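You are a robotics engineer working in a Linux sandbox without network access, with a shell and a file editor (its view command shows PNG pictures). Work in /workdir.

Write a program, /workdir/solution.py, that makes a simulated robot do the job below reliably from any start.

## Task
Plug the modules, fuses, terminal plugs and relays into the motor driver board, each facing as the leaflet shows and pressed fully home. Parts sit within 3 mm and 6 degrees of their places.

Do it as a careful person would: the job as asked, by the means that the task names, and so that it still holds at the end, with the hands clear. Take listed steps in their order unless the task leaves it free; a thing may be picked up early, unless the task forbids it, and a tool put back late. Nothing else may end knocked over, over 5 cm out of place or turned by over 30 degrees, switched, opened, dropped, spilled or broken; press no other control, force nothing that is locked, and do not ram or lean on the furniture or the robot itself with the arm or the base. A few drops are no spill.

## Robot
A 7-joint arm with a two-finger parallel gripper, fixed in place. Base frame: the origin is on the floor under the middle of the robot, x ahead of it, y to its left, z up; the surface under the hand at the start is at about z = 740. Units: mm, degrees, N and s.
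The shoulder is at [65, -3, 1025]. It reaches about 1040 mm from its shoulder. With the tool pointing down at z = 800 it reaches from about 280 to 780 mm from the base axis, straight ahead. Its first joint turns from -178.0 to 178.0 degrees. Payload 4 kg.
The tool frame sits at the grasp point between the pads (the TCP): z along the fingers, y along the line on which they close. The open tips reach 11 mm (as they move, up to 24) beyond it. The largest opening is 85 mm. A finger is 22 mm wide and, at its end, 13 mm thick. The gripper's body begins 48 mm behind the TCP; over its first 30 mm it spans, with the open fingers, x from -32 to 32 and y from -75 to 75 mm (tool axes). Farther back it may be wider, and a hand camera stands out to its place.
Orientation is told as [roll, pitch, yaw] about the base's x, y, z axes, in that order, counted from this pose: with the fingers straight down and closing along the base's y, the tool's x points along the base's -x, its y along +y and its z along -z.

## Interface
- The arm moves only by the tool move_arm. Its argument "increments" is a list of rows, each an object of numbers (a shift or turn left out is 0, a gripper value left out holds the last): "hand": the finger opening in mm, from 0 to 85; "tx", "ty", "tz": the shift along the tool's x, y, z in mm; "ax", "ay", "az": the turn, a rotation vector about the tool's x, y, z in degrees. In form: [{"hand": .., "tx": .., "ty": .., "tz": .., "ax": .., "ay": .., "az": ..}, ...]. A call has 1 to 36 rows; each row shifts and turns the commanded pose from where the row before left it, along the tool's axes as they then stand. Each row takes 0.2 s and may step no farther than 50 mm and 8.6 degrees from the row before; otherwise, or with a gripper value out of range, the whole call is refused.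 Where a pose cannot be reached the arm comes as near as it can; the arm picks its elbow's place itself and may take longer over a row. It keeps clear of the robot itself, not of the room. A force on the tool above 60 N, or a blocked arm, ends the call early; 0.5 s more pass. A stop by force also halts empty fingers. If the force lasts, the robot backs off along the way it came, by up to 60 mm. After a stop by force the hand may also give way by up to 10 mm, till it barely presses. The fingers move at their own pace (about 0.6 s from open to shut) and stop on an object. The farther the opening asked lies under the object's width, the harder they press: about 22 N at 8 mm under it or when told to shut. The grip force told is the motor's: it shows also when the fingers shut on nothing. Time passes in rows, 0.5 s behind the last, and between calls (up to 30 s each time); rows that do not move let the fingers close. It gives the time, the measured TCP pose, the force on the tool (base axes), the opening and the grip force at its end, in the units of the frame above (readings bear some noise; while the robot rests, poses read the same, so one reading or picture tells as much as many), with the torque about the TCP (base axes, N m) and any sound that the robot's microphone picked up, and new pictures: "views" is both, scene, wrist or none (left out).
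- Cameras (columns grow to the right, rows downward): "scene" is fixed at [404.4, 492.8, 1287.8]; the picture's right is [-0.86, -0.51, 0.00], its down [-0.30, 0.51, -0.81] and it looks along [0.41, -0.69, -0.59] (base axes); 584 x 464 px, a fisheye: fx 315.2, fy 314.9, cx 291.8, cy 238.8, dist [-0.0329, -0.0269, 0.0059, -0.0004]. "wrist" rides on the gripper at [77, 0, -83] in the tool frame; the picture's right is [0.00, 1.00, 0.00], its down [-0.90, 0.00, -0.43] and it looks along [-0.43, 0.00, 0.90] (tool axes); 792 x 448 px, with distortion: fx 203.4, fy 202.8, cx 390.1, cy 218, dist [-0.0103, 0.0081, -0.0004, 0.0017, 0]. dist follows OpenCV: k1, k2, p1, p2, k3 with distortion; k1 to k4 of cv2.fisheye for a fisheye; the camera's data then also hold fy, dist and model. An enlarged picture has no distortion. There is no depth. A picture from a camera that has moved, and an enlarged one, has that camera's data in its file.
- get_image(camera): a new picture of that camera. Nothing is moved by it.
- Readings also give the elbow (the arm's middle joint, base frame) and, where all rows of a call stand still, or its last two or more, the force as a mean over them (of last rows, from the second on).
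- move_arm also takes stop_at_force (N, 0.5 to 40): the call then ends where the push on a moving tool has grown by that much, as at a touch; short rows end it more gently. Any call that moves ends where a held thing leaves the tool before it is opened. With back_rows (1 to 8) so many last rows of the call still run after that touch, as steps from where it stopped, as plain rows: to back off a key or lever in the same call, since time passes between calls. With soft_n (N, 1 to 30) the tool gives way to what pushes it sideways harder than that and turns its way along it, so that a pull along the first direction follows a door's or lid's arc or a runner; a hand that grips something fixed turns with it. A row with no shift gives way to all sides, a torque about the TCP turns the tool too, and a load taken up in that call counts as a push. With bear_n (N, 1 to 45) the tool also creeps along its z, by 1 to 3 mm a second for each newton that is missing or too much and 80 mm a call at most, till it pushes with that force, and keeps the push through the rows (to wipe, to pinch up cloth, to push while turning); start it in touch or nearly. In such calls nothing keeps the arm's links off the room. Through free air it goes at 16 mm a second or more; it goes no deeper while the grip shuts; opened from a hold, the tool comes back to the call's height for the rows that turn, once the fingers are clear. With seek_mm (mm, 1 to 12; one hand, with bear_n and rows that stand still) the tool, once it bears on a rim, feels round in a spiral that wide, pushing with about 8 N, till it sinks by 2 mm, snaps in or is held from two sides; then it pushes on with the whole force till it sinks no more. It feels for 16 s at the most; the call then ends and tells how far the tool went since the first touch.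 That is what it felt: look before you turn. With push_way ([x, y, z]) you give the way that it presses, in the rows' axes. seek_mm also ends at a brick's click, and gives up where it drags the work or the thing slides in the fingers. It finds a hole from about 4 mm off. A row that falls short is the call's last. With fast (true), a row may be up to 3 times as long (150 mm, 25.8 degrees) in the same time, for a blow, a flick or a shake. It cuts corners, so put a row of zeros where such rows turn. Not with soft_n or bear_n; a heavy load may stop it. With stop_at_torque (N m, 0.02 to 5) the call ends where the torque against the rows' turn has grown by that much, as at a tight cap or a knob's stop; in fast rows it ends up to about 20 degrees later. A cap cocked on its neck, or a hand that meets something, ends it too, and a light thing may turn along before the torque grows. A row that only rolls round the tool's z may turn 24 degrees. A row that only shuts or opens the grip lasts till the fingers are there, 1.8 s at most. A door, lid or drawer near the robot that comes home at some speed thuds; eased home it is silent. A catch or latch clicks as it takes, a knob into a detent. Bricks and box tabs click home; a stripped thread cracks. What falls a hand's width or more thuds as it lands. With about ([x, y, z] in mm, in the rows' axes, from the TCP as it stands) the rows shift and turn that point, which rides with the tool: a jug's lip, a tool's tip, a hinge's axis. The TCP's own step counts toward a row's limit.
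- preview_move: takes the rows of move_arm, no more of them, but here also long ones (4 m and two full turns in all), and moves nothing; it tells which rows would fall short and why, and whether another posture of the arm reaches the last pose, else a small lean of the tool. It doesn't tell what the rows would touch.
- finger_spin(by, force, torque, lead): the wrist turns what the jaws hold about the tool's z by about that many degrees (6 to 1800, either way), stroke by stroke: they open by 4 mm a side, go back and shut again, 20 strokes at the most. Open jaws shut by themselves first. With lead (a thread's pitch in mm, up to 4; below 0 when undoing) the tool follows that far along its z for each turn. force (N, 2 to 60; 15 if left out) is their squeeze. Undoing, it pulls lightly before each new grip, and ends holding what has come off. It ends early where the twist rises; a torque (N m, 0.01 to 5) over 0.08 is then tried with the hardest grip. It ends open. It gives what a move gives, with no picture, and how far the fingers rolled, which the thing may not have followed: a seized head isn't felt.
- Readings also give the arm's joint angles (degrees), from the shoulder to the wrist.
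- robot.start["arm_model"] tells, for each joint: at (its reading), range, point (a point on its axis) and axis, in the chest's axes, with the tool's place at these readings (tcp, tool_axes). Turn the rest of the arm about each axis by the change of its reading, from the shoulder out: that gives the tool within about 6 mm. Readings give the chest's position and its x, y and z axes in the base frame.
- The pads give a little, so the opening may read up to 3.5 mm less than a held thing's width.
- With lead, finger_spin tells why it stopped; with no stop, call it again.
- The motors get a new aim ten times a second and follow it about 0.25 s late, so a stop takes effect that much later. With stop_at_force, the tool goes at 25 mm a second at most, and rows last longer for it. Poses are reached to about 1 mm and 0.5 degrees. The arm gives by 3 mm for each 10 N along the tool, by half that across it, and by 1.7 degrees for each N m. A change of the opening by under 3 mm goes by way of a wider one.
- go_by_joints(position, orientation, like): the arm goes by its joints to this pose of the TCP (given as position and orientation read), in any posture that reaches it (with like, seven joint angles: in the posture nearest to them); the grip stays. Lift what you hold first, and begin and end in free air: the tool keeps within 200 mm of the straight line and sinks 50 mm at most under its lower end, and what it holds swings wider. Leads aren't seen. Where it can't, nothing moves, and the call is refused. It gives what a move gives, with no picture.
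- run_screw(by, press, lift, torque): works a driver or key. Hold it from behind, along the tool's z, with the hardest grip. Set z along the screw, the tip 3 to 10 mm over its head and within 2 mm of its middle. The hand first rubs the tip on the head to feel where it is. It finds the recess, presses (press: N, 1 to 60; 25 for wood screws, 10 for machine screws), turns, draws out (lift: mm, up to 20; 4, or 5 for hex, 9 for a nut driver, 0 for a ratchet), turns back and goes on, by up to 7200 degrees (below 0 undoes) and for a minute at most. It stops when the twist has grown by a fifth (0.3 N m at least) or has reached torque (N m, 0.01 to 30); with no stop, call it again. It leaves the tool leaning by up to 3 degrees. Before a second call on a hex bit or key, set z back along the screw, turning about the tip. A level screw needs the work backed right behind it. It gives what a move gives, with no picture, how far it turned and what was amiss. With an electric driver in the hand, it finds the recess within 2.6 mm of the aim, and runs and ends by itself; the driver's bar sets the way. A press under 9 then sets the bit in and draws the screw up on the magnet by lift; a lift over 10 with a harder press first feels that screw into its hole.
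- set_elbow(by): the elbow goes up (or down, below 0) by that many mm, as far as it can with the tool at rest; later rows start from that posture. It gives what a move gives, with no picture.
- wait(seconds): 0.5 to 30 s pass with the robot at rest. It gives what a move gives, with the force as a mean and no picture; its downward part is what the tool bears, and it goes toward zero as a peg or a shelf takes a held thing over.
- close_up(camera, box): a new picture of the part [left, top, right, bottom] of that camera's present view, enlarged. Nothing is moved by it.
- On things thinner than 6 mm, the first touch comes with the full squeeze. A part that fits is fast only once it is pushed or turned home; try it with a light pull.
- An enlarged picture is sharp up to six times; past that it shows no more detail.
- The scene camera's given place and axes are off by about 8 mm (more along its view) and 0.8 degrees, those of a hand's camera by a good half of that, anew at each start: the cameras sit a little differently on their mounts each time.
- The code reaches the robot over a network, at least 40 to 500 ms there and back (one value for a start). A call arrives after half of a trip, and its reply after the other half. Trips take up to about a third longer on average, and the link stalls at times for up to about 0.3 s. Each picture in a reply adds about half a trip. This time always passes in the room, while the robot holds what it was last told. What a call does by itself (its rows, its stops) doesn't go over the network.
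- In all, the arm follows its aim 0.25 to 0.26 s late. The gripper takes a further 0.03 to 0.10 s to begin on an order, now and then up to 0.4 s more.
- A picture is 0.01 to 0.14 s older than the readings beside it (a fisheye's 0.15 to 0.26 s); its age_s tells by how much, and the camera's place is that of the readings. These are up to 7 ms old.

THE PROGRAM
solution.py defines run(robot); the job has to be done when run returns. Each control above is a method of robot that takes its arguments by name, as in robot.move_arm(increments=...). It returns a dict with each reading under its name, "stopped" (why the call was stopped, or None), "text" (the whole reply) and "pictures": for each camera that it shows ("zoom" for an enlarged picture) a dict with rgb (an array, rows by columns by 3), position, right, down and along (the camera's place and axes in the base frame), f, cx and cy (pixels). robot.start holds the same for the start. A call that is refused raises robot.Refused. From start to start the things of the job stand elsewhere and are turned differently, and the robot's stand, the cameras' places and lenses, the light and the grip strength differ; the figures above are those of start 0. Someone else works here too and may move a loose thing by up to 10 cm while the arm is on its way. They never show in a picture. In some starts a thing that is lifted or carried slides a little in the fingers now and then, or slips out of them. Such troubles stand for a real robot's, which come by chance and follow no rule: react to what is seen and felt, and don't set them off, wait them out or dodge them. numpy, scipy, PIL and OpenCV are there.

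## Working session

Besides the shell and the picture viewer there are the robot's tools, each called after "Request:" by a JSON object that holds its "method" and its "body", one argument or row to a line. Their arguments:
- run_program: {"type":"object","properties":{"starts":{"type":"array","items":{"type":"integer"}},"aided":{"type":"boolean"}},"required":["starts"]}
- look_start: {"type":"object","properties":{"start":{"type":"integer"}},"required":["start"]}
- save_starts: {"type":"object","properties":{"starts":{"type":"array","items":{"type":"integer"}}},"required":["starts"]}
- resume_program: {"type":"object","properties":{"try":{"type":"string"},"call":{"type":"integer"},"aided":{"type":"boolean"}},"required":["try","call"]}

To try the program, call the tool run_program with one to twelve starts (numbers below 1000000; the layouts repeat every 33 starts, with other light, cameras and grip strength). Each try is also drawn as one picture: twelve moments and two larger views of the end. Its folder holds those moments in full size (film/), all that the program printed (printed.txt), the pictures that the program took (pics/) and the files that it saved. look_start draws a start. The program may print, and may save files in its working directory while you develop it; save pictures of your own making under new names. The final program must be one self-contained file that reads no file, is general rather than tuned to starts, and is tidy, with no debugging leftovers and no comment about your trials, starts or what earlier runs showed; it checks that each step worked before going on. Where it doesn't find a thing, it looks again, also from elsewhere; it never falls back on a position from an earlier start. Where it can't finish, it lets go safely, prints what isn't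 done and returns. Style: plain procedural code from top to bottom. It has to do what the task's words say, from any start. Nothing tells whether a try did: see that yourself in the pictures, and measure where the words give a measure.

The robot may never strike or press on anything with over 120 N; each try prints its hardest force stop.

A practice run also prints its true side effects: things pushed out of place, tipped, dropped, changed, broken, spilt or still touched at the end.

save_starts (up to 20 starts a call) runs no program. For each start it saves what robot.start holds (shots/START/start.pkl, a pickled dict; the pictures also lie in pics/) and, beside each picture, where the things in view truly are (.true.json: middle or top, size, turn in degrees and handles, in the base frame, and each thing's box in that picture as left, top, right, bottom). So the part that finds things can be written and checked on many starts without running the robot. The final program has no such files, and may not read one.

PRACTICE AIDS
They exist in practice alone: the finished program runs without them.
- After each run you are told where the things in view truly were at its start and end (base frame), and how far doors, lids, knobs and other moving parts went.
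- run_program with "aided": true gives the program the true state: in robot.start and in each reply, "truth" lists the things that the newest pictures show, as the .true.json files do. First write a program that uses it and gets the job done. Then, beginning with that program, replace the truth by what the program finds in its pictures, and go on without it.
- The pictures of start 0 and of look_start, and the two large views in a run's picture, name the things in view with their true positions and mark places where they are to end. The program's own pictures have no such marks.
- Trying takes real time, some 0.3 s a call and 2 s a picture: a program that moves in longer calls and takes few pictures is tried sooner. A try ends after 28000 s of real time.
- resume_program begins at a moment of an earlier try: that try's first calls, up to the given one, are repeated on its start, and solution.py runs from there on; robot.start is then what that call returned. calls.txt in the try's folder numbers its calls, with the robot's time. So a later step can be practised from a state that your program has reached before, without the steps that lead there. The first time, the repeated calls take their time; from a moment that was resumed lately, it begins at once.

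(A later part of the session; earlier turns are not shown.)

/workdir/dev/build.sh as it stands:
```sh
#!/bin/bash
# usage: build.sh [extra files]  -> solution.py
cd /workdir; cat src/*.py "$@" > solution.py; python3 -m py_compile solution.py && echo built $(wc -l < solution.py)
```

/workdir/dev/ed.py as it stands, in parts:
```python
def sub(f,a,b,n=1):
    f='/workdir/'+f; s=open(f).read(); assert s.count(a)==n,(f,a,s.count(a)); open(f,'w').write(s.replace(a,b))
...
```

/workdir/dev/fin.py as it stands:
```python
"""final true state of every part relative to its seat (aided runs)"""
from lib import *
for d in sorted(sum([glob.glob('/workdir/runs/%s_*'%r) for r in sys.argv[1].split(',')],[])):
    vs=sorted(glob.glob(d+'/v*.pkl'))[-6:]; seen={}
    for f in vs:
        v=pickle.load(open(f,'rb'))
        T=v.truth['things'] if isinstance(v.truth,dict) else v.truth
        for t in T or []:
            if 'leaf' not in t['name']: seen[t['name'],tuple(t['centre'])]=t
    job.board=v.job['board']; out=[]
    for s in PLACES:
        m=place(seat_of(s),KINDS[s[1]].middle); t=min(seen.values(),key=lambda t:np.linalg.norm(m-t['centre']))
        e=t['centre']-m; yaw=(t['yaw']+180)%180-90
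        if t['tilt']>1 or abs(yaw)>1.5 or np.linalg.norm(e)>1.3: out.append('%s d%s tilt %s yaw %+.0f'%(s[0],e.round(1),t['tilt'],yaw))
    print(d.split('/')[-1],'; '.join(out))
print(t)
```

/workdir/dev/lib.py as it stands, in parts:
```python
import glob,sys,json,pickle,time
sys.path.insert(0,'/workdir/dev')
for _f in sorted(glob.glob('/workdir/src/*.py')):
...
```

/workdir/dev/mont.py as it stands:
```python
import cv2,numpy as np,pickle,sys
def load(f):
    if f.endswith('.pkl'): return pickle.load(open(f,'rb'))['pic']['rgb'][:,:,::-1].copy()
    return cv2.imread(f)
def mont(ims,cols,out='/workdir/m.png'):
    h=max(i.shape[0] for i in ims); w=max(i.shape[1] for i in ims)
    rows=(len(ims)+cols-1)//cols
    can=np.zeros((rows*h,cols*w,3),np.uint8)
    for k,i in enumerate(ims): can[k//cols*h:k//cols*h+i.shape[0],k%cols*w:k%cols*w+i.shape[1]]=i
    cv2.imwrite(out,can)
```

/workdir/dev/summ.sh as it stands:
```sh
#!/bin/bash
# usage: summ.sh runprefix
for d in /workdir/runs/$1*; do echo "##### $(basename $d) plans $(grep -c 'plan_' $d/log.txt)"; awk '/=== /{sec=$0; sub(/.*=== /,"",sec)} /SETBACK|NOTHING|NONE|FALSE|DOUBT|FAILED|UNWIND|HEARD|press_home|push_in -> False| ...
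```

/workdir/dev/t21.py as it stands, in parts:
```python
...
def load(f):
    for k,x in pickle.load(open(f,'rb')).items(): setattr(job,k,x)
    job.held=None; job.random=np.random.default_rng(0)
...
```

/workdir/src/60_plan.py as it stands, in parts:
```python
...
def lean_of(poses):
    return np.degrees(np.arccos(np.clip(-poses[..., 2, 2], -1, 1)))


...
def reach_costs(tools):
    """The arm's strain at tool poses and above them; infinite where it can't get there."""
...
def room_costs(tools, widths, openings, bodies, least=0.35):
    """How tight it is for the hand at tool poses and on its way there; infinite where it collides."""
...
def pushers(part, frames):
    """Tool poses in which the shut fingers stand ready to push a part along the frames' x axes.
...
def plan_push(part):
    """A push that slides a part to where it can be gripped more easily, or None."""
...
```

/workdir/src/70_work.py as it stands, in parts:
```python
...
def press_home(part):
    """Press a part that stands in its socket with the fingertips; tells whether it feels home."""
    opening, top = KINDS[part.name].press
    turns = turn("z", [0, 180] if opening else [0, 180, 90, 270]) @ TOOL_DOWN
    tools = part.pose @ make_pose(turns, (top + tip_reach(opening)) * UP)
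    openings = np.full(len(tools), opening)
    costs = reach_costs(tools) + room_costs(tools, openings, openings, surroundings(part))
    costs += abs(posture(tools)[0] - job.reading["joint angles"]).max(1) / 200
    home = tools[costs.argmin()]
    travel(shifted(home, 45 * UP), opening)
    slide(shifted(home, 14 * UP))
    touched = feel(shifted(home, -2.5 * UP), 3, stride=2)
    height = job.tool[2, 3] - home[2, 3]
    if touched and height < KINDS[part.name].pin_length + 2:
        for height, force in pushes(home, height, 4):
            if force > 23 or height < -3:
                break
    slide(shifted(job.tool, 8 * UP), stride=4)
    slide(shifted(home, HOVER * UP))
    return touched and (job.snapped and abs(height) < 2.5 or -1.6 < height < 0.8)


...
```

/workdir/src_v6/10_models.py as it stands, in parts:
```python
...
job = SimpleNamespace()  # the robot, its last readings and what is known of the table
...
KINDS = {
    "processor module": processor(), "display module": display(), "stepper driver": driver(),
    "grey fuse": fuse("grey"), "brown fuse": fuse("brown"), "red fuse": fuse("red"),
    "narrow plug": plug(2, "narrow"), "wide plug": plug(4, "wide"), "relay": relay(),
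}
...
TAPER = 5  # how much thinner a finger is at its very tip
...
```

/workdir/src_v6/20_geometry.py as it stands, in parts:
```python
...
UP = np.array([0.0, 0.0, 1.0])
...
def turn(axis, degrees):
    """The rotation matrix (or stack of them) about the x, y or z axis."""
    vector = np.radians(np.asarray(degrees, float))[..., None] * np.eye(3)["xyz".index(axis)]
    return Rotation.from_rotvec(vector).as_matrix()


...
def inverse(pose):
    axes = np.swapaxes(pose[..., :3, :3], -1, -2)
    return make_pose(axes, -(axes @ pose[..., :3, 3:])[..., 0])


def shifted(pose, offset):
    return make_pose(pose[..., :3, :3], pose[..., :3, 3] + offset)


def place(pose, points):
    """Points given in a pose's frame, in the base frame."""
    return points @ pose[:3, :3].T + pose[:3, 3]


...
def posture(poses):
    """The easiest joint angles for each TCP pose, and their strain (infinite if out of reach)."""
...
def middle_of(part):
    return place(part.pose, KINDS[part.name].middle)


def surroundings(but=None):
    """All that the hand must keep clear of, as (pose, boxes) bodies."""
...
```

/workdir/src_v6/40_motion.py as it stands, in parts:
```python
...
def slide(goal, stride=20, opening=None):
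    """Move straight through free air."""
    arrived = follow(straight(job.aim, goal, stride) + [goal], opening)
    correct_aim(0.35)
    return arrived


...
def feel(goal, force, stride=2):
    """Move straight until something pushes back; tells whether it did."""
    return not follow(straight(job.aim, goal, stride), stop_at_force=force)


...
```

```bash
cd /workdir; export OMP_NUM_THREADS=1; cat > /tmp/e2.py <<'E'
import sys; sys.path.insert(0,'/workdir/dev')
from ed import *
sub('src/70_work.py','''    slide(shifted(home, 14 * UP))
    touched = feel(shifted(home, -2.5 * UP), 3, stride=2)
''','''    touched = feel(shifted(home, 8 * UP), 3, stride=5) or feel(shifted(home, -2.5 * UP), 3, stride=2)
''')
E
python3 /tmp/e2.py; grep -h -H 'plan_push' runs/02[5689]*/log.txt runs/030*/log.txt | sed 's/  */ /g' | cut -c1-190
cat > dev/t23.py <<'E'
# replay all pushes planned in earlier runs
from lib import *
import re
for d in sorted(sum([glob.glob('/workdir/runs/%s_*'%r) for r in sys.argv[1].split(',')],[])):
    for l in open(d+'/log.txt'):
        m=re.search(r'plan_push -> #(\d+) (?:NONE )?([a-z ]+) \[([^\]]+)\]',l)
        if not m: continue
        for k,x in pickle.load(open(d+'/plan%02d.pkl'%int(m[1]),'rb')).items(): setattr(job,k,x)
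        job.held=None; job.random=np.random.default_rng(0)
        c=np.array(m[3].split(),float)
        p=min(job.loose,key=lambda p:np.linalg.norm(middle_of(p)-c))
        t=time.time(); q=plan_push(p)
        print(d.split('/')[-1],m[1],p.name,'NONE' if q is None else 'way %s L%d cost %.1f lean %.0f'%(q.way[:2],q.length,q.cost,lean_of(q.tool)),'%.0fs'%(time.time()-t),flush=True)
E
cd dev; timeout 550 python3 t23.py 028,029,030
```

```text
runs/025_start16/log.txt: 797.8 plan_push -> #14 grey fuse [825.5 220.4 742.2] tilt 87 yaw 123 cost 4.8 PUSH [0. 1. 0.] L28 lean 28 up [-0.26 0.39 -0.88]
runs/025_start16/log.txt: 831.7 plan_push -> #16 grey fuse [825.6 220.6 742.2] tilt 87 yaw 123 cost 5.6 PUSH [-0.5 0.87 0. ] L56 lean 32 up [-0.5 0.18 -0.85]
runs/025_start16/log.txt: 883.9 plan_push -> #18 grey fuse [825.1 220.5 742.2] tilt 87 yaw 123 cost 8.6 PUSH [-0.5 0.87 0. ] L63 lean 32 up [-0.5 0.18 -0.85]
runs/025_start16/log.txt: 939.0 plan_push -> #20 grey fuse [824.1 219.7 742.2] tilt 87 yaw 121 cost 3.1 PUSH [-0.26 -0.97 0. ] L21 lean 24 up [-0. -0.41 -0.91]
runs/025_start16/log.txt: 984.2 plan_push -> #22 grey fuse [823. 213. 742.2] tilt 87 yaw 129 cost 3.5 PUSH [-0.26 -0.97 0. ] L14 lean 24 up [ 0. 0.41 -0.91]
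runs/025_start16/log.txt:1021.7 plan_push -> #24 grey fuse [823. 213. 742.2] tilt 87 yaw 129 cost 4.7 PUSH [-0.5 -0.87 0. ] L21 lean 24 up [-0. -0.41 -0.91]
runs/025_start16/log.txt:1061.0 plan_push -> #26 grey fuse [822.2 211.2 741.4] tilt 87 yaw 135 cost 6.5 PUSH [-0.26 -0.97 0. ] L14 lean 24 up [ 0. 0.41 -0.91]
runs/025_start16/log.txt:1111.7 plan_push -> #28 grey fuse [821. 208.7 742.2] tilt 87 yaw 136 cost 7.6 PUSH [-0.5 -0.87 0. ] L14 lean 24 up [-0. -0.41 -0.91]
runs/025_start16/log.txt:1329.8 plan_push -> #30 grey fuse [820.4 207.6 742.2] tilt 87 yaw 140 cost 3.9 PUSH [-0.26 -0.97 0. ] L14 lean 24 up [ 0. 0.41 -0.91]
runs/025_start16/log.txt:1378.7 plan_push -> #32 grey fuse [819.5 205.3 742.2] tilt 87 yaw 139 cost 3.9 PUSH [-0.26 -0.97 0. ] L14 lean 24 up [-0. -0.41 -0.91]
runs/025_start16/log.txt:1424.9 plan_push -> #34 NONE grey fuse [816.4 192.8 742.2] tilt 87 yaw 141
runs/025_start17/log.txt: 642.2 plan_push -> #8 grey fuse [588.4 407.4 746.5] tilt 87 yaw 122 cost 1.1 PUSH [ 0. -1. 0.] L56 lean 0 up [ 0. 0. -1.]
runs/025_start17/log.txt: 732.4 plan_push -> #11 brown fuse [ 699.3 -124.3 746.5] tilt 87 yaw -126 cost 1.0 PUSH [ 0. -1. 0.] L49 lean 0 up [ 0. 0. -1.]
runs/026_start12/log.txt: 91.5 plan_push -> #1 stepper driver [806.7 305.2 751.3] tilt 0 yaw 119 cost 3.2 PUSH [0. 1. 0.] L28 lean 22 up [ 0.11 -0.35 -0.93]
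runs/026_start12/log.txt: 131.8 plan_push -> #2 stepper driver [808.2 331.4 751.3] tilt 0 yaw 101 cost 3.3 PUSH [-1. 0. 0.] L91 lean 27 up [-0.45 0. -0.89]
runs/026_start12/log.txt: 173.9 plan_push -> #3 stepper driver [717.4 330.9 747.4] tilt 103 yaw 90 cost 2.0 PUSH [-0.87 -0.5 0. ] L56 lean 12 up [ 0.21 -0. -0.98]
runs/026_start12/log.txt: 213.8 plan_push -> #4 red fuse [743.8 370.5 742.3] tilt 87 yaw 67 cost 3.7 PUSH [-0.97 -0.26 0. ] L56 lean 18 up [ 0.31 -0. -0.95]
runs/026_start16/log.txt: 84.9 plan_push -> #1 grey fuse [825.5 220.7 742.4] tilt 87 yaw 123 cost 6.4 PUSH [0.5 0.87 0. ] L42 lean 35 up [-0.11 0.57 -0.82]
runs/026_start16/log.txt: 154.7 plan_push -> #2 grey fuse [826.4 221.3 742.3] tilt 87 yaw -55 cost 6.1 PUSH [0.5 0.87 0. ] L35 lean 30 up [-0.08 0.5 -0.86]
runs/026_start16/log.txt: 212.7 plan_push -> #3 grey fuse [828.3 223. 742.3] tilt 87 yaw 126 cost 8.3 PUSH [0.5 0.87 0. ] L56 lean 32 up [-0. -0.52 -0.85]
runs/026_start17/log.txt: 145.8 plan_push -> #1 stepper driver [852.1 426.3 751.4] tilt 0 yaw -5 cost 3.8 PUSH [-0.5 0.87 0. ] L49 lean 36 up [ 0. -0.59 -0.81]
runs/026_start17/log.txt: 196.2 plan_push -> #2 stepper driver [836.2 464.8 751.4] tilt 0 yaw 15 cost 4.0 PUSH [-0.5 0.87 0. ] L42 lean 39 up [ 0. 0.63 -0.78]
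runs/026_start17/log.txt: 238.9 plan_push -> #3 stepper driver [818.3 499.4 751.4] tilt 0 yaw 31 cost 3.9 PUSH [-0.5 0.87 0. ] L42 lean 39 up [ 0. -0.63 -0.78]
runs/026_start17/log.txt: 278.1 plan_push -> #4 wide plug [840.1 314.4 750.3] tilt 0 yaw -163 cost 5.7 PUSH [-0.26 -0.97 0. ] L7 lean 33 up [-0.19 -0.51 -0.84]
runs/026_start17/log.txt: 323.4 plan_push -> #5 wide plug [843.7 299.2 747.2] tilt 90 yaw -163 cost 5.2 PUSH [ 0.26 -0.97 0. ] L7 lean 29 up [ 0. 0.48 -0.88]
runs/026_start17/log.txt: 359.4 plan_push -> #6 NONE wide plug [845.2 293.6 746.8] tilt 90 yaw -165
runs/026_start17/log.txt: 359.4 plan_push -> #7 processor module [758.9 335.6 747.1] tilt 0 yaw 120 cost 2.3 PUSH [-0.87 -0.5 0. ] L42 lean 17 up [ 0.29 0. -0.96]
runs/026_start17/log.txt: 409.6 plan_push -> #8 processor module [726.3 316.6 747.1] tilt 0 yaw 120 cost 2.1 PUSH [-1. -0. 0.] L35 lean 12 up [-0.22 0. -0.98]
runs/026_start4/log.txt: 116.5 plan_push -> #1 stepper driver [791.7 479.4 751.2] tilt 0 yaw -148 cost 3.6 PUSH [-0.26 0.97 0. ] L28 lean 32 up [ 0. 0.53 -0.85]
runs/026_start4/log.txt: 164.3 plan_push -> #2 stepper driver [786.1 500.3 751.3] tilt 0 yaw -165 cost 3.4 PUSH [-0.5 0.87 0. ] L42 lean 32 up [ 0. 0.54 -0.84]
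runs/026_start4/log.txt: 207.0 plan_push -> #3 stepper driver [773.6 524.5 751.2] tilt 0 yaw -150 cost 3.8 PUSH [-0.71 0.71 0. ] L49 lean 34 up [ 0.17 -0.54 -0.82]
runs/026_start4/log.txt: 246.9 plan_push -> #4 wide plug [664.9 444.4 750.2] tilt 0 yaw -14 cost 1.8 PUSH [-0.71 -0.71 0. ] L42 lean 14 up [ 0.24 -0. -0.97]
runs/028_start16/log.txt: 855.6 plan_push -> #14 grey fuse [825.7 220.6 742.3] tilt 87 yaw 123 cost 6.7 PUSH [-0.87 0.5 0. ] L84 lean 29 up [ 0. 0.49 -0.87]
runs/028_start16/log.txt: 909.5 plan_push -> #16 grey fuse [794.9 238.3 742.3] tilt 87 yaw 141 cost 4.5 PUSH [-0.87 0.5 0. ] L56 lean 29 up [-0.48 0. -0.88]
runs/028_start3/log.txt: 645.2 plan_push -> #9 brown fuse [ 643.8 -184.6 744.9] tilt 86 yaw 87 cost 2.1 PUSH [1. 0. 0.] L35 lean 6 up [ 0.01 0.1 -1. ]
runs/029_start12/log.txt: 595.4 plan_push -> #7 stepper driver [806.7 305.2 751.3] tilt 0 yaw 119 cost 2.9 PUSH [0. 1. 0.] L42 lean 23 up [ 0.09 -0.39 -0.92]
runs/029_start12/log.txt:1563.8 plan_push -> #26 relay [713.3 8.3 751. ] tilt 90 yaw -141 cost 1.8 PUSH [-0.5 -0.87 0. ] L42 lean 9 up [ 0.1 0.11 -0.99]
runs/029_start12/log.txt:1614.2 plan_push -> #28 relay [708. -20.7 750.9] tilt 90 yaw 128 cost 2.1 PUSH [-0.26 -0.97 0. ] L70 lean 15 up [ 0.26 -0. -0.97]
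runs/029_start8/log.txt: 598.4 plan_push -> #7 grey fuse [590.9 264.4 747.8] tilt 72 yaw -36 cost 2.1 PUSH [-0.26 0.97 0. ] L35 lean 5 up [-0.02 0.09 -1. ]
runs/029_start8/log.txt: 641.0 plan_push -> #9 grey fuse [593.8 288.8 746.2] tilt 87 yaw -32 cost 2.5 PUSH [0.26 0.97 0. ] L35 lean 0 up [ 0. 0. -1.]
runs/029_start8/log.txt: 694.6 plan_push -> #11 grey fuse [595.2 299.1 746.2] tilt 87 yaw -15 cost 2.6 PUSH [0.26 0.97 0. ] L28 lean 0 up [ 0. 0. -1.]
runs/029_start8/log.txt: 738.7 plan_push -> #13 grey fuse [600.2 318.7 746.2] tilt 87 yaw -14 cost 3.0 PUSH [-0.26 0.97 0. ] L70 lean 4 up [-0.07 0. -1. ]
runs/029_start8/log.txt: 785.1 plan_push -> #15 grey fuse [600.1 318.9 746.2] tilt 87 yaw -15 cost 4.1 PUSH [ 1. -0. 0.] L14 lean 17 up [-0.01 -0.29 -0.96]
runs/030_start17/log.txt: 392.8 plan_push -> #5 wide plug [914.2 296.6 746.9] tilt 88 yaw 161 cost 12.7 PUSH [ 0. -1. 0.] L7 lean 41 up [ 0.07 -0.65 -0.75]
runs/030_start17/log.txt: 441.7 plan_push -> #7 NONE wide plug [915.2 292.2 747.1] tilt 90 yaw 170
028_start16 14 grey fuse way [-0.87  0.5 ] L84 cost 7.5 lean 28 13s
028_start16 16 grey fuse way [-0.87  0.5 ] L91 cost 4.8 lean 26 13s
028_start3 9 brown fuse way [1. 0.] L35 cost 2.2 lean 1 15s
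029_start12 7 stepper driver way [0. 1.] L35 cost 3.0 lean 23 14s
029_start12 26 relay way [-0.26  0.97] L56 cost 2.2 lean 15 14s
029_start12 28 relay way [ 0.71 -0.71] L21 cost 1.5 lean 0 16s
029_start8 7 grey fuse way [0. 1.] L105 cost 2.3 lean 2 11s
029_start8 9 grey fuse way [0. 1.] L77 cost 2.9 lean 3 11s
029_start8 11 grey fuse way [0. 1.] L70 cost 2.8 lean 3 11s
029_start8 13 grey fuse way [ 0.97 -0.26] L7 cost 4.5 lean 0 11s
029_start8 15 grey fuse way [ 0.97 -0.26] L7 cost 4.6 lean 0 11s
030_start17 5 wide plug NONE 7s
030_start17 7 wide plug NONE 6s
```

```bash
cd /workdir/dev; export OMP_NUM_THREADS=1; cat > t24.py <<'E'
from lib import *
for k,x in pickle.load(open('/workdir/runs/030_start17/plan05.pkl','rb')).items(): setattr(job,k,x)
job.held=None; job.random=np.random.default_rng(0)
p=min(job.loose,key=lambda p:np.linalg.norm(middle_of(p)-[915,292,747]))
print(job.leaflet, job.board[:3,3], place(inverse(job.leaflet),middle_of(p)), job.shoulder)
print(np.linalg.norm((middle_of(p)-job.shoulder)[:2]))
for q in job.loose: print(q.name,middle_of(q))
E
python3 t24.py; ls /workdir/runs/030_start17 /workdir/runs/030_start17/film | head -30; grep -n 'wide plug' /workdir/runs/030_start17/log.txt | cut -c1-200 | head -40
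```

```text
[[ -0.02   1.     0.   807.48]
 [ -1.    -0.02   0.    64.01]
 [  0.     0.     1.   739.97]
 [  0.     0.     0.     1.  ]] [614.8  174.86 753.82] [-234.67  102.01    6.91] [  60.    -0.2 1024.7]
904.2804289163751
relay [450.35 261.62 761.21]
narrow plug [469.76 471.17 750.33]
relay [737.75 221.79 750.92]
relay [566.94 -77.13 765.3 ]
wide plug [914.19 296.57 746.88]
/workdir/runs/030_start17:
calls.txt
film
film.png
job.pkl
log.txt
pics
plan01.pkl
plan02.pkl
plan03.pkl
plan04.pkl
plan05.pkl
plan06.pkl
plan07.pkl
plan08.pkl
plan09.pkl
plan10.pkl
plan11.pkl
plan12.pkl
printed.txt
solution.py
v001.pkl
v002.pkl
v003.pkl
v004.pkl
v005.pkl
v006.pkl
v007.pkl
v008.pkl
v009.pkl
10:  99.6    search_pose -> wide plug [471.  469.1 751.9] tilt 119 yaw 127 v[16, 17] agree 0.17 match 1.04 lead 22 merit 427
18: 143.0    search_pose -> wide plug [840.2 314.1 750.3] tilt 0 yaw -162 v[21, 22] agree 0.66 match 2.59 lead 172 merit 1274
19: 143.0   inspect -> FOUND wide plug [840.2 314.1 750.3] tilt 0 yaw -162 lead 172 TRUE d[0.2 0.1 0.3] tilt +0 yaw -0
21: 155.4    search_pose -> wide plug [621.2   4.2 747. ] tilt 54 yaw -157 v[23, 24] agree 0.66 match 2.67 lead 112 merit 1536
22: 155.4   inspect -> FOUND wide plug [621.2   4.2 747. ] tilt 54 yaw -157 lead 112 TRUE d[-0.8  0.2  0. ] tilt +3 yaw +1
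27: 184.6    search_pose -> wide plug [ 765.1 -128.6  750.3] tilt 0 yaw 171 v[27, 28] agree 0.66 match 2.64 lead 142 merit 1331
28: 184.6   inspect -> FOUND wide plug [ 765.1 -128.6  750.3] tilt 0 yaw 171 lead 142 TRUE d[0.1 0.4 0.3] tilt +0 yaw -1
31: 184.6   plan_grip -> #1 wide plug [ 765.1 -128.6  750.3] tilt 0 yaw 171 cost 2.1  w14 o23 lean 7/8 tried 0
34: 216.0    measure_grip -> wide plug v30 agree 0.81 match 1.4 lead 140 r[ 1. -2.  0.] t[-0.1  0.5  0.4] open 14.1 SLID TRUE d[-0.  -0.6  0.1] tilt +2 yaw +0
35: 226.3    measure_grip -> wide plug v31 agree 0.82 match -0.0 lead 66 r[ 0.  1. -1.] t[ 0.1 -0.3  1.3] open 14.1 SLID TRUE d[ 0.5 -0.5  1.4] tilt -2 yaw +1
38: 241.6    RESULT snapped wide plug [0.5 0.2 0.1] tilt 3 yaw -1.0 [757.0, 778.0] F [-1.3, -0.8, 9.0] T [0.0, 0.02, 0.0]
39: 247.8   RESULT let go wide plug [0.5 0.2 0.1] tilt 3 yaw -1.0 [757.0, 778.0] F [-0.1, -0.2, -0.6] T [0.01, 0.01, 0.0]
40: 265.3   press_home -> True wide plug snap False | 0.5:6 -0.3:11 -0.5:18 -0.6:24 -0.7:29
41: 265.3   RESULT pressed wide plug [ 0.5  0.2 -0.9] tilt 0 yaw 0.0 [756.0, 777.0] F [0.2, 0.2, -0.4] T [0.01, 0.01, 0.02]
42: 265.3   looks_home -> ok wide plug v[35] agree 0.96 match 0.7 lead 112 d [0.5 0.3 0. ] ang 0.4
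44: 265.3   plan_grip -> #2 wide plug [621.2   4.2 747. ] tilt 54 yaw -157 cost 4.3  w20 o29 lean 32/22 tried 0
47: 289.6    measure_grip -> wide plug v37 agree 0.85 match 2.6 lead 422 r[ 2. -7.  1.] t[-1.1  0.5  1.7] open 20.7 SLID TRUE d[-0.8  0.3 -1.3] tilt -4 yaw +0
48: 298.9    measure_grip -> wide plug v38 agree 0.78 match 2.0 lead 378 r[-2.  1. -1.] t[-0.2 -0.3 -0.5] open 20.7 SLID TRUE d[-1.5 -0.2 -0.6] tilt -2 yaw -1
51: 317.3    measure_grip -> wide plug v39 agree 0.85 match 1.8 lead 352 r[ 1. -4.  1.] t[-0.   0.2  0.1] open 20.7 SLID TRUE d[-1.3 -0.3  0.2] tilt +4 yaw -1
54: 333.9    RESULT snapped wide plug [0.4 0.2 0.1] tilt 2 yaw 1.0 [756.0, 777.0] F [-1.6, 0.2, 9.8] T [0.02, 0.13, -0.04]
55: 342.6    RESULT pushed on wide plug [ 0.4  0.2 -0.9] tilt 0 yaw 1.0 [756.0, 776.0] F [-4.0, -3.5, 26.2] T [-0.07, 0.29, 0.01]
56: 348.9   RESULT let go wide plug [0.4 0.2 0.1] tilt 0 yaw 1.0 [756.0, 777.0] F [-0.2, 0.4, 0.2] T [-0.01, -0.01, -0.01]
57: 366.7   press_home -> True wide plug snap False | -0.2:7 -0.2:14 -0.3:20 -0.4:25 -0.5:33
58: 366.7   RESULT pressed wide plug [ 0.4  0.2 -0.9] tilt 0 yaw 1.0 [756.0, 777.0] F [-0.5, 0.3, -0.7] T [0.01, 0.02, -0.03]
59: 366.7   looks_home -> ok wide plug v[44] agree 0.83 match 1.1 lead 310 d [ 0.1  0.2 -0.1] ang 0.5
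61: 366.7   plan_grip -> #3 wide plug [840.2 314.1 750.3] tilt 0 yaw -162 cost 11.2  w14 o18 lean 60/60 tried 0
66: 382.6   search_for ('wide plug', array([840.15, 314.11, 750.32]))
68: 392.8      search_pose -> wide plug [914.2 296.6 746.9] tilt 88 yaw 161 v[49, 50] agree 0.85 match 2.82 lead 174 merit 1596
69: 392.8     inspect -> FOUND wide plug [914.2 296.6 746.9] tilt 88 yaw 161 lead 174 TRUE d[ 0.2 -0.4 -0.1] tilt -2 yaw +1
71: 392.8   plan_grip -> #4 NONE wide plug [914.2 296.6 746.9] tilt 88 yaw 161
72: 392.8   plan_push -> #5 wide plug [914.2 296.6 746.9] tilt 88 yaw 161 cost 12.7 PUSH [ 0. -1.  0.] L7 lean 41 up [ 0.07 -0.65 -0.75]
76: 441.7    search_pose -> wide plug [915.2 292.2 747.1] tilt 90 yaw 170 v[51, 52] agree 0.85 match 2.66 lead 234 merit 1440
77: 441.7   inspect -> FOUND wide plug [915.2 292.2 747.1] tilt 90 yaw 170 lead 234 TRUE d[-0.8  0.2  0.1] tilt -0 yaw +0
78: 441.7   plan_grip -> #6 NONE wide plug [915.2 292.2 747.1] tilt 90 yaw 170
79: 441.7   plan_push -> #7 NONE wide plug [915.2 292.2 747.1] tilt 90 yaw 170
```

```bash
cd /workdir/dev; export OMP_NUM_THREADS=1; cat >> t24.py <<'E'
part=p; part.tried=[]
kind, bodies = KINDS[part.name], surroundings(part)
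headings = job.random.choice(np.r_[0:360:15, 0:360:90, 0:360:90], 200000)
frames = job.board[:3, :3] @ turn("z", headings)
(starts, costs), ways, shut = pushers(part, frames), frames[:, :, 0], np.zeros(len(frames))
tools = shifted(starts, (1 + TAPER * abs(starts[:, 2, 1:2])) * UP)
ok=np.isfinite(costs); print(ok.sum())
r0=np.isfinite(posture(tools)[1])&(lean_of(tools)<66); print('reach at place',(ok&r0).sum())
r=np.isfinite(reach_costs(tools)); print('reach',(ok&r).sum())
i=np.flatnonzero(ok&r)
for nm,b in (('table',bodies[:1]),('sheet',bodies[2:3]),('stand',bodies[3:4]),('all',bodies)):
    c=room_costs(tools[i],shut[i],shut[i],b); print(nm,np.isfinite(c).sum())
for j in i[np.isfinite(c)][:30]: print(ways[j],costs[j].round(1),tools[j,:3,2],tools[j,:3,1])
E
python3 t24.py; cd ..; python3 - <<'E'
import cv2
a=cv2.imread('/workdir/runs/030_start17/film.png'); print(a.shape)
E
ls runs/030_start17/film; ls runs/030_start17/pics | tail -8
```

```text
[[ -0.02   1.     0.   807.48]
 [ -1.    -0.02   0.    64.01]
 [  0.     0.     1.   739.97]
 [  0.     0.     0.     1.  ]] [614.8  174.86 753.82] [-234.67  102.01    6.91] [  60.    -0.2 1024.7]
904.2804289163751
relay [450.35 261.62 761.21]
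narrow plug [469.76 471.17 750.33]
relay [737.75 221.79 750.92]
relay [566.94 -77.13 765.3 ]
wide plug [914.19 296.57 746.88]
194647
reach at place 13060
reach 12804
table 6357
sheet 152
stand 6237
all 1
[ 0. -1.  0.] 5.4 [ 0.64 -0.05 -0.77] [0.77 0.04 0.64]
(1000, 1280, 3)
00_0s.png
01_28s.png
02_72s.png
03_100s.png
04_136s.png
05_177s.png
06_260s.png
07_327s.png
08_411s.png
09_514s.png
10_710s.png
11_816s.png
463_zoom.json
463_zoom.png
468_zoom.json
468_zoom.png
482_zoom.json
482_zoom.png
483_zoom.json
483_zoom.png
```

View /workdir/runs/030_start17/film.png

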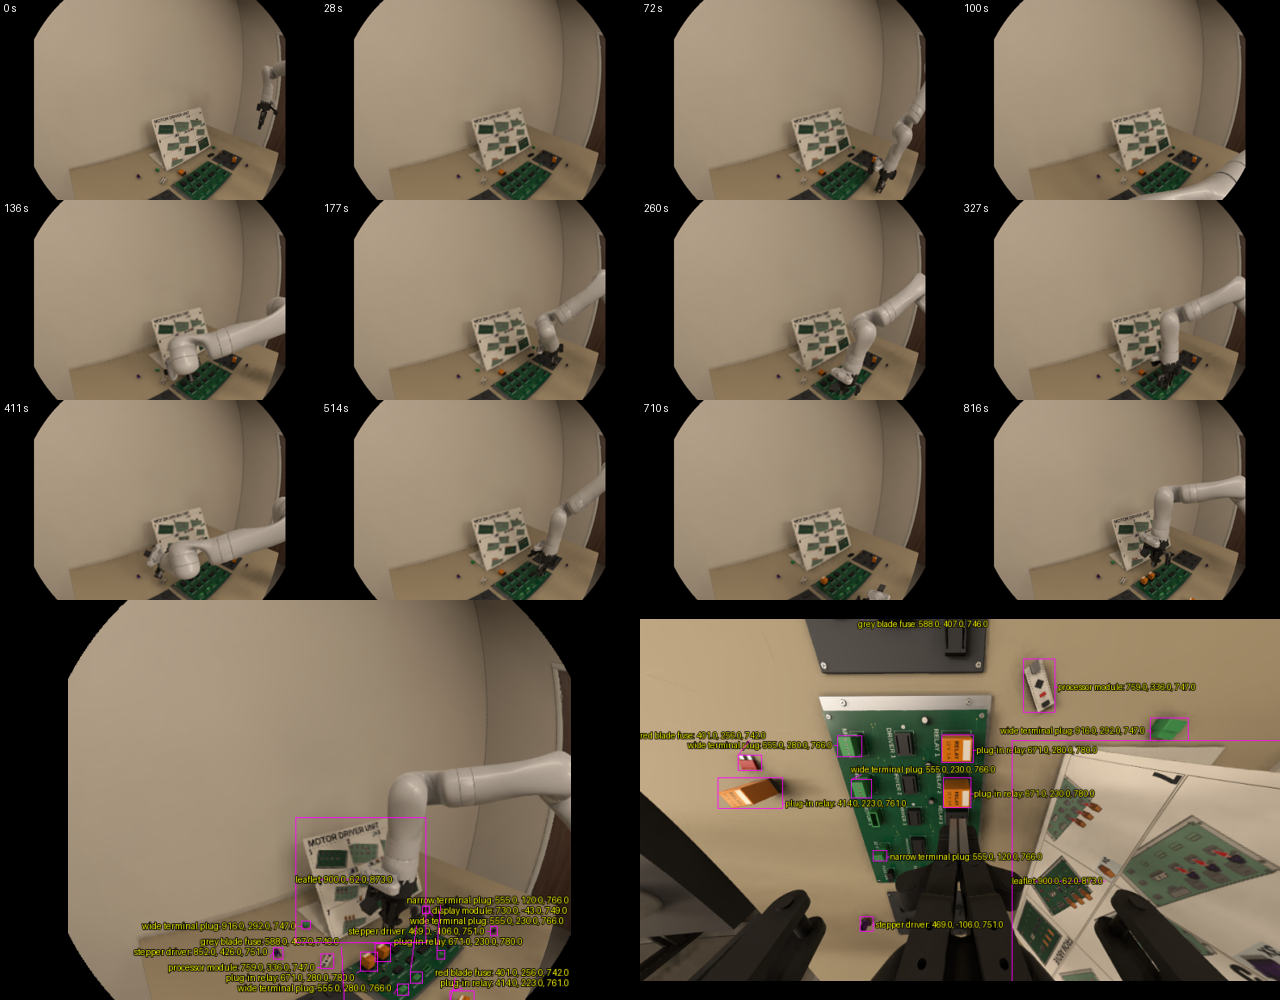

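```bash
cd /workdir; dev/build.sh dev/trace.py
```

```text
built 2517
```

Request:
{"method": "run_program", "body": {
  "starts": [13,14,15,18],
  "aided": true
}}

```text
start 13: the program ran to its end; ended at 1443 s after 851 calls; force stops 0; side effects: none; picture: runs/031_start13/film.png
truly, at the start (base frame, mm): plug-in relay middle [333.0, 233.0, 761.0], turned 169.0 degrees; plug-in relay middle [588.0, 267.0, 765.0], turned -83.0 degrees; plug-in relay middle [452.0, -187.0, 761.0], turned -158.0 degrees; stepper driver middle [692.0, 314.0, 751.0], turned 135.0 degrees; stepper driver middle [808.0, 369.0, 751.0], turned 91.0 degrees; stepper driver middle [714.0, -32.0, 751.0], turned 75.0 degrees; wide terminal plug middle [403.0, 83.0, 750.0], turned 75.0 degrees; wide terminal plug middle [391.0, -45.0, 750.0], turned 7.0 degrees; wide terminal plug middle [550.0, -204.0, 754.0], turned -146.0 degrees; display module middle [604.0, -257.0, 754.0], turned 55.0 degrees; processor module middle [405.0, 5.0, 747.0], turned -164.0 degrees; narrow terminal plug middle [366.0, 69.0, 750.0], turned -95.0 degrees; red blade fuse middle [427.0, 370.0, 742.0], turned -8.0 degrees; brown blade fuse middle [541.0, -302.0, 742.0], turned 73.0 degrees; grey blade fuse middle [439.0, 258.0, 742.0], turned 159.0 degrees; leaflet middle [859.0, 49.0, 873.0], turned -86.0 degrees
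truly, at the end (base frame, mm): plug-in relay middle [621.0, 130.0, 780.0], turned -90.0 degrees; plug-in relay middle [621.0, 180.0, 780.0], turned -90.0 degrees; plug-in relay middle [621.0, 80.0, 780.0], turned -91.0 degrees; stepper driver middle [561.0, 130.0, 767.0], turned -90.0 degrees; stepper driver middle [561.0, 80.0, 767.0], turned -90.0 degrees; stepper driver middle [561.0, 180.0, 767.0], turned -90.0 degrees; wide terminal plug middle [505.0, 130.0, 767.0], turned -90.0 degrees; wide terminal plug middle [505.0, 180.0, 766.0], turned -90.0 degrees; wide terminal plug middle [505.0, 80.0, 766.0], turned -90.0 degrees; display module middle [621.0, 20.0, 765.0], turned -90.0 degrees; processor module middle [561.0, 20.0, 763.0], turned -90.0 degrees; narrow terminal plug middle [505.0, 20.0, 766.0], turned -90.0 degrees; red blade fuse middle [507.0, -40.0, 767.0], turned -90.0 degrees; brown blade fuse middle [561.0, -40.0, 767.0], turned -90.0 degrees; grey blade fuse middle [621.0, -40.0, 767.0], turned 90.0 degrees; leaflet middle [859.0, 49.0, 873.0], turned -86.0 degrees
All parts are home.

start 14: the program ran to its end; ended at 1397 s after 868 calls; force stops 0; side effects: none; picture: runs/031_start14/film.png
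truly, at the start (base frame, mm): plug-in relay middle [383.0, 185.0, 761.0], turned -152.0 degrees; plug-in relay middle [516.0, 247.0, 761.0], turned -15.0 degrees; plug-in relay middle [429.0, -154.0, 761.0], turned -1.0 degrees; stepper driver middle [607.0, 181.0, 749.0], turned -175.0 degrees; stepper driver middle [454.0, -114.0, 751.0], turned 92.0 degrees; wide terminal plug middle [656.0, 271.0, 754.0], turned 177.0 degrees; wide terminal plug middle [570.0, -373.0, 750.0], turned 41.0 degrees; wide terminal plug middle [498.0, 63.0, 750.0], turned 155.0 degrees; display module middle [719.0, 18.0, 751.0], turned 168.0 degrees; processor module middle [477.0, 138.0, 747.0], turned 5.0 degrees; red blade fuse middle [701.0, 223.0, 746.0], turned -105.0 degrees; brown blade fuse middle [476.0, 16.0, 742.0], turned -23.0 degrees; grey blade fuse middle [386.0, 133.0, 742.0], turned 128.0 degrees
truly, at the end (base frame, mm): plug-in relay middle [671.0, 30.0, 780.0], turned -91.0 degrees; plug-in relay middle [671.0, 80.0, 780.0], turned -90.0 degrees; plug-in relay middle [671.0, 130.0, 780.0], turned -90.0 degrees; stepper driver middle [611.0, 30.0, 766.0], turned -90.0 degrees; stepper driver middle [611.0, 130.0, 767.0], turned -90.0 degrees; stepper driver middle [611.0, 80.0, 767.0], turned -90.0 degrees; wide terminal plug middle [555.0, 80.0, 767.0], turned -90.0 degrees; wide terminal plug middle [555.0, 30.0, 767.0], turned -89.0 degrees; wide terminal plug middle [555.0, 130.0, 767.0], turned -90.0 degrees; display module middle [671.0, -30.0, 765.0], turned -90.0 degrees; processor module middle [611.0, -31.0, 763.0], turned -90.0 degrees; narrow terminal plug middle [555.0, -30.0, 766.0], turned -90.0 degrees; red blade fuse middle [557.0,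 -90.0, 767.0], turned 90.0 degrees; brown blade fuse middle [611.0, -90.0, 768.0], turned 90.0 degrees; grey blade fuse middle [671.0, -90.0, 767.0], turned 90.0 degrees; leaflet middle [911.0, 87.0, 873.0], turned -79.0 degrees
All parts are home.

start 15: the program ran to its end; ended at 1379 s after 860 calls; force stops 0; side effects: none; picture: runs/031_start15/film.png
truly, at the start (base frame, mm): plug-in relay middle [522.0, 280.0, 760.0], turned 91.0 degrees; plug-in relay middle [415.0, 464.0, 761.0], turned 2.0 degrees; plug-in relay middle [694.0, -142.0, 761.0], turned 127.0 degrees; stepper driver middle [420.0, 142.0, 751.0], turned -101.0 degrees; stepper driver middle [677.0, 372.0, 751.0], turned -64.0 degrees; stepper driver middle [707.0, 20.0, 751.0], turned 144.0 degrees; wide terminal plug middle [497.0, 399.0, 755.0], turned 30.0 degrees; wide terminal plug middle [529.0, -139.0, 754.0], turned -159.0 degrees; wide terminal plug middle [706.0, -51.0, 750.0], turned -81.0 degrees; display module middle [620.0, -350.0, 749.0], turned 129.0 degrees; processor module middle [416.0, 292.0, 747.0], turned 132.0 degrees; narrow terminal plug middle [415.0, 370.0, 750.0], turned -40.0 degrees; red blade fuse middle [684.0, 266.0, 742.0], turned -29.0 degrees; brown blade fuse middle [429.0, -333.0, 742.0], turned -19.0 degrees; grey blade fuse middle [722.0, 193.0, 742.0], turned 59.0 degrees; leaflet middle [861.0, 6.0, 873.0], turned -93.0 degrees
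truly, at the end (base frame, mm): plug-in relay middle [621.0, 80.0, 780.0], turned -90.0 degrees; plug-in relay middle [621.0, 130.0, 780.0], turned -90.0 degrees; plug-in relay middle [621.0, 180.0, 780.0], turned -90.0 degrees; stepper driver middle [561.0, 180.0, 767.0], turned -90.0 degrees; stepper driver middle [561.0, 130.0, 767.0], turned -90.0 degrees; stepper driver middle [561.0, 80.0, 767.0], turned -90.0 degrees; wide terminal plug middle [505.0, 130.0, 766.0], turned -91.0 degrees; wide terminal plug middle [505.0, 180.0, 766.0], turned -90.0 degrees; wide terminal plug middle [505.0, 80.0, 767.0], turned -90.0 degrees; display module middle [621.0, 20.0, 765.0], turned -90.0 degrees; processor module middle [561.0, 19.0, 763.0], turned -90.0 degrees; narrow terminal plug middle [505.0, 20.0, 766.0], turned -90.0 degrees; red blade fuse middle [507.0, -40.0, 767.0], turned -90.0 degrees; brown blade fuse middle [561.0, -40.0, 767.0], turned -90.0 degrees; grey blade fuse middle [621.0, -40.0, 767.0], turned 90.0 degrees; leaflet middle [861.0, 6.0, 873.0], turned -93.0 degrees
DRIVER 1: it slipped out of the fingers
All parts are home.

start 18: the simulator could not run this start; take another
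```

```bash
cd /workdir/dev; export OMP_NUM_THREADS=1; python3 fin.py 031; ./summ.sh 031 | cut -c1-200; ls ../runs | grep 031
```

```text
031_start13 
031_start14 DRIVER 3 d[-0.1  0.1 -1.3] tilt 4 yaw +0
031_start15 
031_start18 MOTOR 2 d[-0.   0.1 -1.4] tilt 0 yaw +0; 12 V IN d[-0.   0.1  0.6] tilt 4 yaw +0; RELAY 1 d[-60.1   0.2 -13.2] tilt 1 yaw +0; RELAY 2 d[-60.1   0.2 -13.2] tilt 1 yaw +0; RELAY 3 d[-60.1   0.2 -13.2] tilt 0 yaw +0
{'name': 'stepper driver', 'centre': [661.0, 130.0, 767.0], 'size': [20.0, 16.0, 22.0], 'yaw': -90.0, 'tilt': 0, 'foot_top_z': [756.0, 778.0]}
##### 031_start13 plans 17
[] 77.9 inspect -> NOTHING at [ 453. -189. 749.]
[] 246.4 follow_up -> missing {'relay': 1}
[] 246.4 search_for ('relay',)
[PROCESSOR] 355.0 press_home -> True processor module snap False | 0.1:7 -0.1:14 -0.3:20 -0.6:27
[DISPLAY] 429.5 press_home -> True display module snap False | -0.3:7 -0.5:12 -0.6:20 -0.7:26
[DRIVER 1] 500.9 press_home -> True stepper driver snap False | 0.3:4 -0.4:11 -0.8:16 -0.9:21 -1.1:28
[DRIVER 2] 564.0 press_home -> True stepper driver snap False | 0.1:7 -0.6:13 -0.8:19 -1.0:24
[DRIVER 3] 630.0 press_home -> True stepper driver snap False | -0.1:6 -0.6:11 -0.9:18 -1.1:26
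[FUSE 2 A] 652.6 plug_in -> FALSE
[FUSE 2 A] 759.3 press_home -> True grey fuse snap False | 0.1:4 -0.1:11 -0.5:16 -0.6:21 -0.9:25
[FUSE 5 A] 875.4 press_home -> True brown fuse snap False | 0.0:7 -0.3:14 -0.5:20 -0.8:26
[FUSE 10 A] 944.8 press_home -> True red fuse snap False | 0.2:7 -0.2:14 -0.6:21 -0.8:28
[MOTOR 1]1010.9 press_home -> True wide plug snap False | 0.5:5 0.1:12 -0.4:20 -0.6:25
[MOTOR 2]1074.3 press_home -> True wide plug snap False | -0.3:10 -0.2:14 -0.4:21 -0.5:28
[MOTOR 3]1134.4 press_home -> True wide plug snap False | 0.9:8 -0.2:13 -0.4:22 -0.5:30
[12 V IN]1194.9 press_home -> True narrow plug snap False | -0.4:6 -0.6:14 -0.9:22 -0.9:30
[RELAY 1]1258.9 press_home -> True relay snap False | -0.2:6 -0.3:11 -0.3:16 -0.3:24
[RELAY 2]1330.3 press_home -> True relay snap False | -0.2:6 -0.2:12 -0.3:18 -0.3:24
[RELAY 3]1399.6 press_home -> True relay snap False | -0.1:5 -0.2:10 -0.4:18 -0.4:24
[RELAY 3]1442.9 END cpu 329 pics 128 todo []
##### 031_start14 plans 19
[PROCESSOR] 325.1 press_home -> True processor module snap False | 0.6:6 0.4:12 -0.1:16 -0.4:23 -0.6:28
[DISPLAY] 391.7 press_home -> True display module snap False | -0.1:6 -0.2:11 -0.3:15 -0.4:22 -0.6:28
[DRIVER 1] 454.1 press_home -> True stepper driver snap False | 0.2:5 -0.3:11 -0.5:16 -0.7:23
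[DRIVER 2] 515.0 press_home -> True stepper driver snap False | -0.1:6 -0.1:10 -0.6:17 -0.9:22 -1.1:27
[DRIVER 3] 515.0 plan_grip -> #5 NONE stepper driver [820.8 344.3 751.2] tilt 0 yaw -70
[DRIVER 3] 515.0 plan_push -> #6 stepper driver [820.8 344.3 751.2] tilt 0 yaw -70 cost 3.2 PUSH [-0.5 0.87 0. ] L49 lean 29 up [-0.25 0.41 -0.88]
[DRIVER 3] 603.4 push_in -> True snap False off [0.9 0.2 1.4] | 7.0:3 6.9:7 6.8:10 6.7:14 5.8:16 1.9:13 1.6:19 1.4:21 1.4:24
[DRIVER 3] 634.8 press_home -> True stepper driver snap True | 1.8:7 1.6:11 1.4:19 1.3:22 -1.0:28
[FUSE 2 A] 748.0 press_home -> True grey fuse snap False | 0.3:3 -0.3:8 -0.5:11 -0.6:17 -0.7:21
[FUSE 5 A] 812.5 press_home -> True brown fuse snap False | 0.5:6 -0.2:9 -0.4:16 -0.6:22 -0.9:28
[FUSE 10 A] 928.6 press_home -> True red fuse snap False | 0.4:6 0.0:12 -0.4:19 -0.6:24
[MOTOR 1] 988.0 press_home -> True wide plug snap False | 0.5:7 -0.1:12 -0.3:18 -0.5:27
[MOTOR 2]1044.9 press_home -> True wide plug snap False | 0.5:6 -0.0:11 -0.2:18 -0.3:27
[MOTOR 3]1108.2 press_home -> True wide plug snap False | 0.2:7 -0.0:15 -0.1:21 -0.2:28
[12 V IN]1165.1 press_home -> True narrow plug snap False | 0.2:6 -0.2:12 -0.4:17 -0.5:24
[RELAY 1]1230.5 press_home -> True relay snap False | -0.1:4 -0.1:10 -0.2:15 -0.2:21 -0.2:24
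[RELAY 2]1298.2 press_home -> True relay snap False | -0.1:5 -0.2:10 -0.2:16 -0.2:20 -0.2:28
[RELAY 3]1358.6 press_home -> True relay snap False | 0.2:4 0.1:10 0.0:17 -0.1:20 -0.1:26
[RELAY 3]1396.6 END cpu 374 pics 124 todo []
##### 031_start15 plans 19
[PROCESSOR] 306.6 press_home -> True processor module snap False | 0.7:4 -0.0:12 -0.4:18 -0.4:25
[DISPLAY] 370.3 press_home -> True display module snap False | 0.1:6 -0.1:12 -0.3:18 -0.3:24
[DRIVER 1] 393.8 pick SETBACK it slipped out of the fingers 
[DRIVER 1] 393.8 search_for ('stepper driver', array([707.71, 19.8 , 801.56]))
[DRIVER 1] 460.7 press_home -> True stepper driver snap False | 0.1:6 -0.4:13 -0.7:20 -0.9:25
[DRIVER 2] 515.8 press_home -> True stepper driver snap False | 0.2:7 -0.3:12 -0.6:18 -0.8:27
[DRIVER 3] 571.0 press_home -> True stepper driver snap False | 1.0:6 -0.2:9 -0.7:19 -0.9:26
[FUSE 2 A] 647.5 plug_in -> FALSE
[FUSE 2 A] 744.9 press_home -> True grey fuse snap False | 0.9:6 -0.0:10 -0.2:15 -0.4:21 -0.5:27
[FUSE 5 A] 803.6 press_home -> True brown fuse snap False | 0.3:7 -0.0:14 -0.2:21 -0.3:25
[FUSE 10 A] 861.8 press_home -> True red fuse snap False | 0.1:8 -0.2:16 -0.4:22 -0.6:30
[MOTOR 1] 922.4 press_home -> True wide plug snap False | 1.0:7 -0.1:13 -0.2:20 -0.4:30
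[MOTOR 2] 981.8 press_home -> True wide plug snap False | 0.7:6 -0.2:12 -0.4:20 -0.5:24
[MOTOR 3]1039.0 press_home -> True wide plug snap False | 0.4:8 -0.3:15 -0.4:22 -0.6:28
[12 V IN]1092.9 press_home -> True narrow plug snap False | -0.1:6 -0.3:13 -0.5:21 -0.9:29
[RELAY 1]1155.5 press_home -> True relay snap False | 0.6:3 0.5:9 0.2:16 0.2:20 0.2:27
[RELAY 2]1275.2 press_home -> True relay snap False | 0.3:6 0.3:12 -0.0:18 -0.0:24
[RELAY 3]1340.5 press_home -> True relay snap False | 0.3:6 0.2:13 0.2:18 0.2:23 0.1:31
[RELAY 3]1379.4 END cpu 364 pics 129 todo []
##### 031_start18 plans 29
[] 1.0 unwind UNWIND [-44.8, 37.6, -91.2, 83.2, 37.9, 96.1, 138.0]
[PROCESSOR] 324.4 shift_seen -> None v48 agree 0.00
[PROCESSOR] 324.4 pick SETBACK it isn't where it was 
[PROCESSOR] 331.0 inspect -> NOTHING at [534. 218. 749.]
[PROCESSOR] 331.0 search_for ('processor module', array([533.91, 217.76, 748.89]))
[PROCESSOR] 373.8 pick SETBACK the fingers didn't close on it as planned 
   (x2)
[PROCESSOR] 499.3 note -> HEARD None STOPPED stopped in row 8: the held thing left the tool; the commanded pose is now the measured one F [0.2, -0.2, -0.8] open 10.3
[PROCESSOR] 500.7 press_home -> True processor module snap False | -0.6:6 -0.8:11 -0.3:16 -0.6:23 -0.8:28
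[DISPLAY] 566.6 press_home -> True display module snap False | -0.4:5 -1.0:9 -1.1:17 -1.2:21 -1.3:24
[DRIVER 1] 674.7 unwind UNWIND [30.7, 43.6, -4.4, 112.6, 122.4, 32.5, -149.9]
[DRIVER 1] 700.6 press_home -> True stepper driver snap False | -0.9:5 -1.1:8 -1.2:14 -1.3:20 -1.5:25
[DRIVER 2] 761.0 press_home -> True stepper driver snap False | -0.3:2 -0.6:8 -1.0:13 -1.3:19 -1.5:24
[DRIVER 3] 878.0 press_home -> True stepper driver snap False | -0.8:6 -1.0:11 -1.2:16 -1.2:21 -1.4:27
[FUSE 2 A] 878.0 plan_grip -> #11 NONE grey fuse [697.1 349.9 750.4] tilt 71 yaw 162
[FUSE 2 A] 878.0 plan_push -> #12 grey fuse [697.1 349.9 750.4] tilt 71 yaw 162 cost 2.7 PUSH [-0. -1. 0.] L63 lean 14 up [ 0.25 0. -0.97]
[FUSE 2 A] 950.2 pick SETBACK the fingers didn't close on it as planned 
[FUSE 2 A]1033.6 press_home -> True grey fuse snap False | -0.3:4 -0.9:7 -1.0:13 -1.2:17
[FUSE 5 A]1033.6 plan_grip -> #15 NONE brown fuse [ 647.8 -177.9 748. ] tilt 86 yaw -41
[FUSE 5 A]1033.6 plan_push -> #16 brown fuse [ 647.8 -177.9 748. ] tilt 86 yaw -41 cost 2.3 PUSH [-0.71 -0.71 0. ] L42 lean 4 up [-0.07 0. -1. ]
[FUSE 5 A]1114.2 push_in -> False snap False off [ 1.5 -0.8 1. ] | 7.1:2 6.8:5 1.0:0
[FUSE 5 A]1133.6 push_in -> True snap False off [ 1.1 -0.7 -0.3] | 6.6:3 6.2:7 6.3:10 6.0:11 0.4:7 0.3:11 0.1:15 -0.1:20 -0.3:22
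[FUSE 5 A]1149.2 make_sure -> False
[FUSE 5 A]1176.1 note -> HEARD None STOPPED stopped in row 4: the held thing left the tool; the commanded pose is now the measured one F [0.2, 0.3, 2.0] open 8.3
[FUSE 5 A]1177.7 pick SETBACK the fingers didn't close on it as planned 
[FUSE 5 A]1301.0 press_home -> True brown fuse snap False | -0.4:6 -0.6:10 -0.8:15 -1.2:21 -1.3:27
[FUSE 10 A]1301.0 plan_grip -> #21 NONE red fuse [765.5 162.2 746.9] tilt 100 yaw -47
[FUSE 10 A]1301.0 plan_push -> #22 red fuse [765.5 162.2 746.9] tilt 100 yaw -47 cost 2.2 PUSH [0. 1. 0.] L42 lean 8 up [ 0.13 -0. -0.99]
[FUSE 10 A]1441.3 press_home -> True red fuse snap False | -0.1:4 -0.7:10 -0.9:16 -1.1:22 -1.3:29
[MOTOR 1]1503.2 press_home -> True wide plug snap False | -0.4:5 -0.8:10 -0.8:17 -1.0:21 -1.1:28
[MOTOR 2]1564.0 press_home -> True wide plug snap False | -0.2:6 -0.9:10 -0.9:16 -1.1:22 -1.2:28
[MOTOR 3]1622.2 press_home -> True wide plug snap False | -0.3:6 -0.7:12 -0.9:16 -1.0:22 -1.2:28
[12 V IN]1685.2 press_home -> True narrow plug snap False | 0.3:4 -1.0:9 -1.1:14 -1.3:21 -1.4:27
031_start13
031_start14
031_start15
031_start18
```

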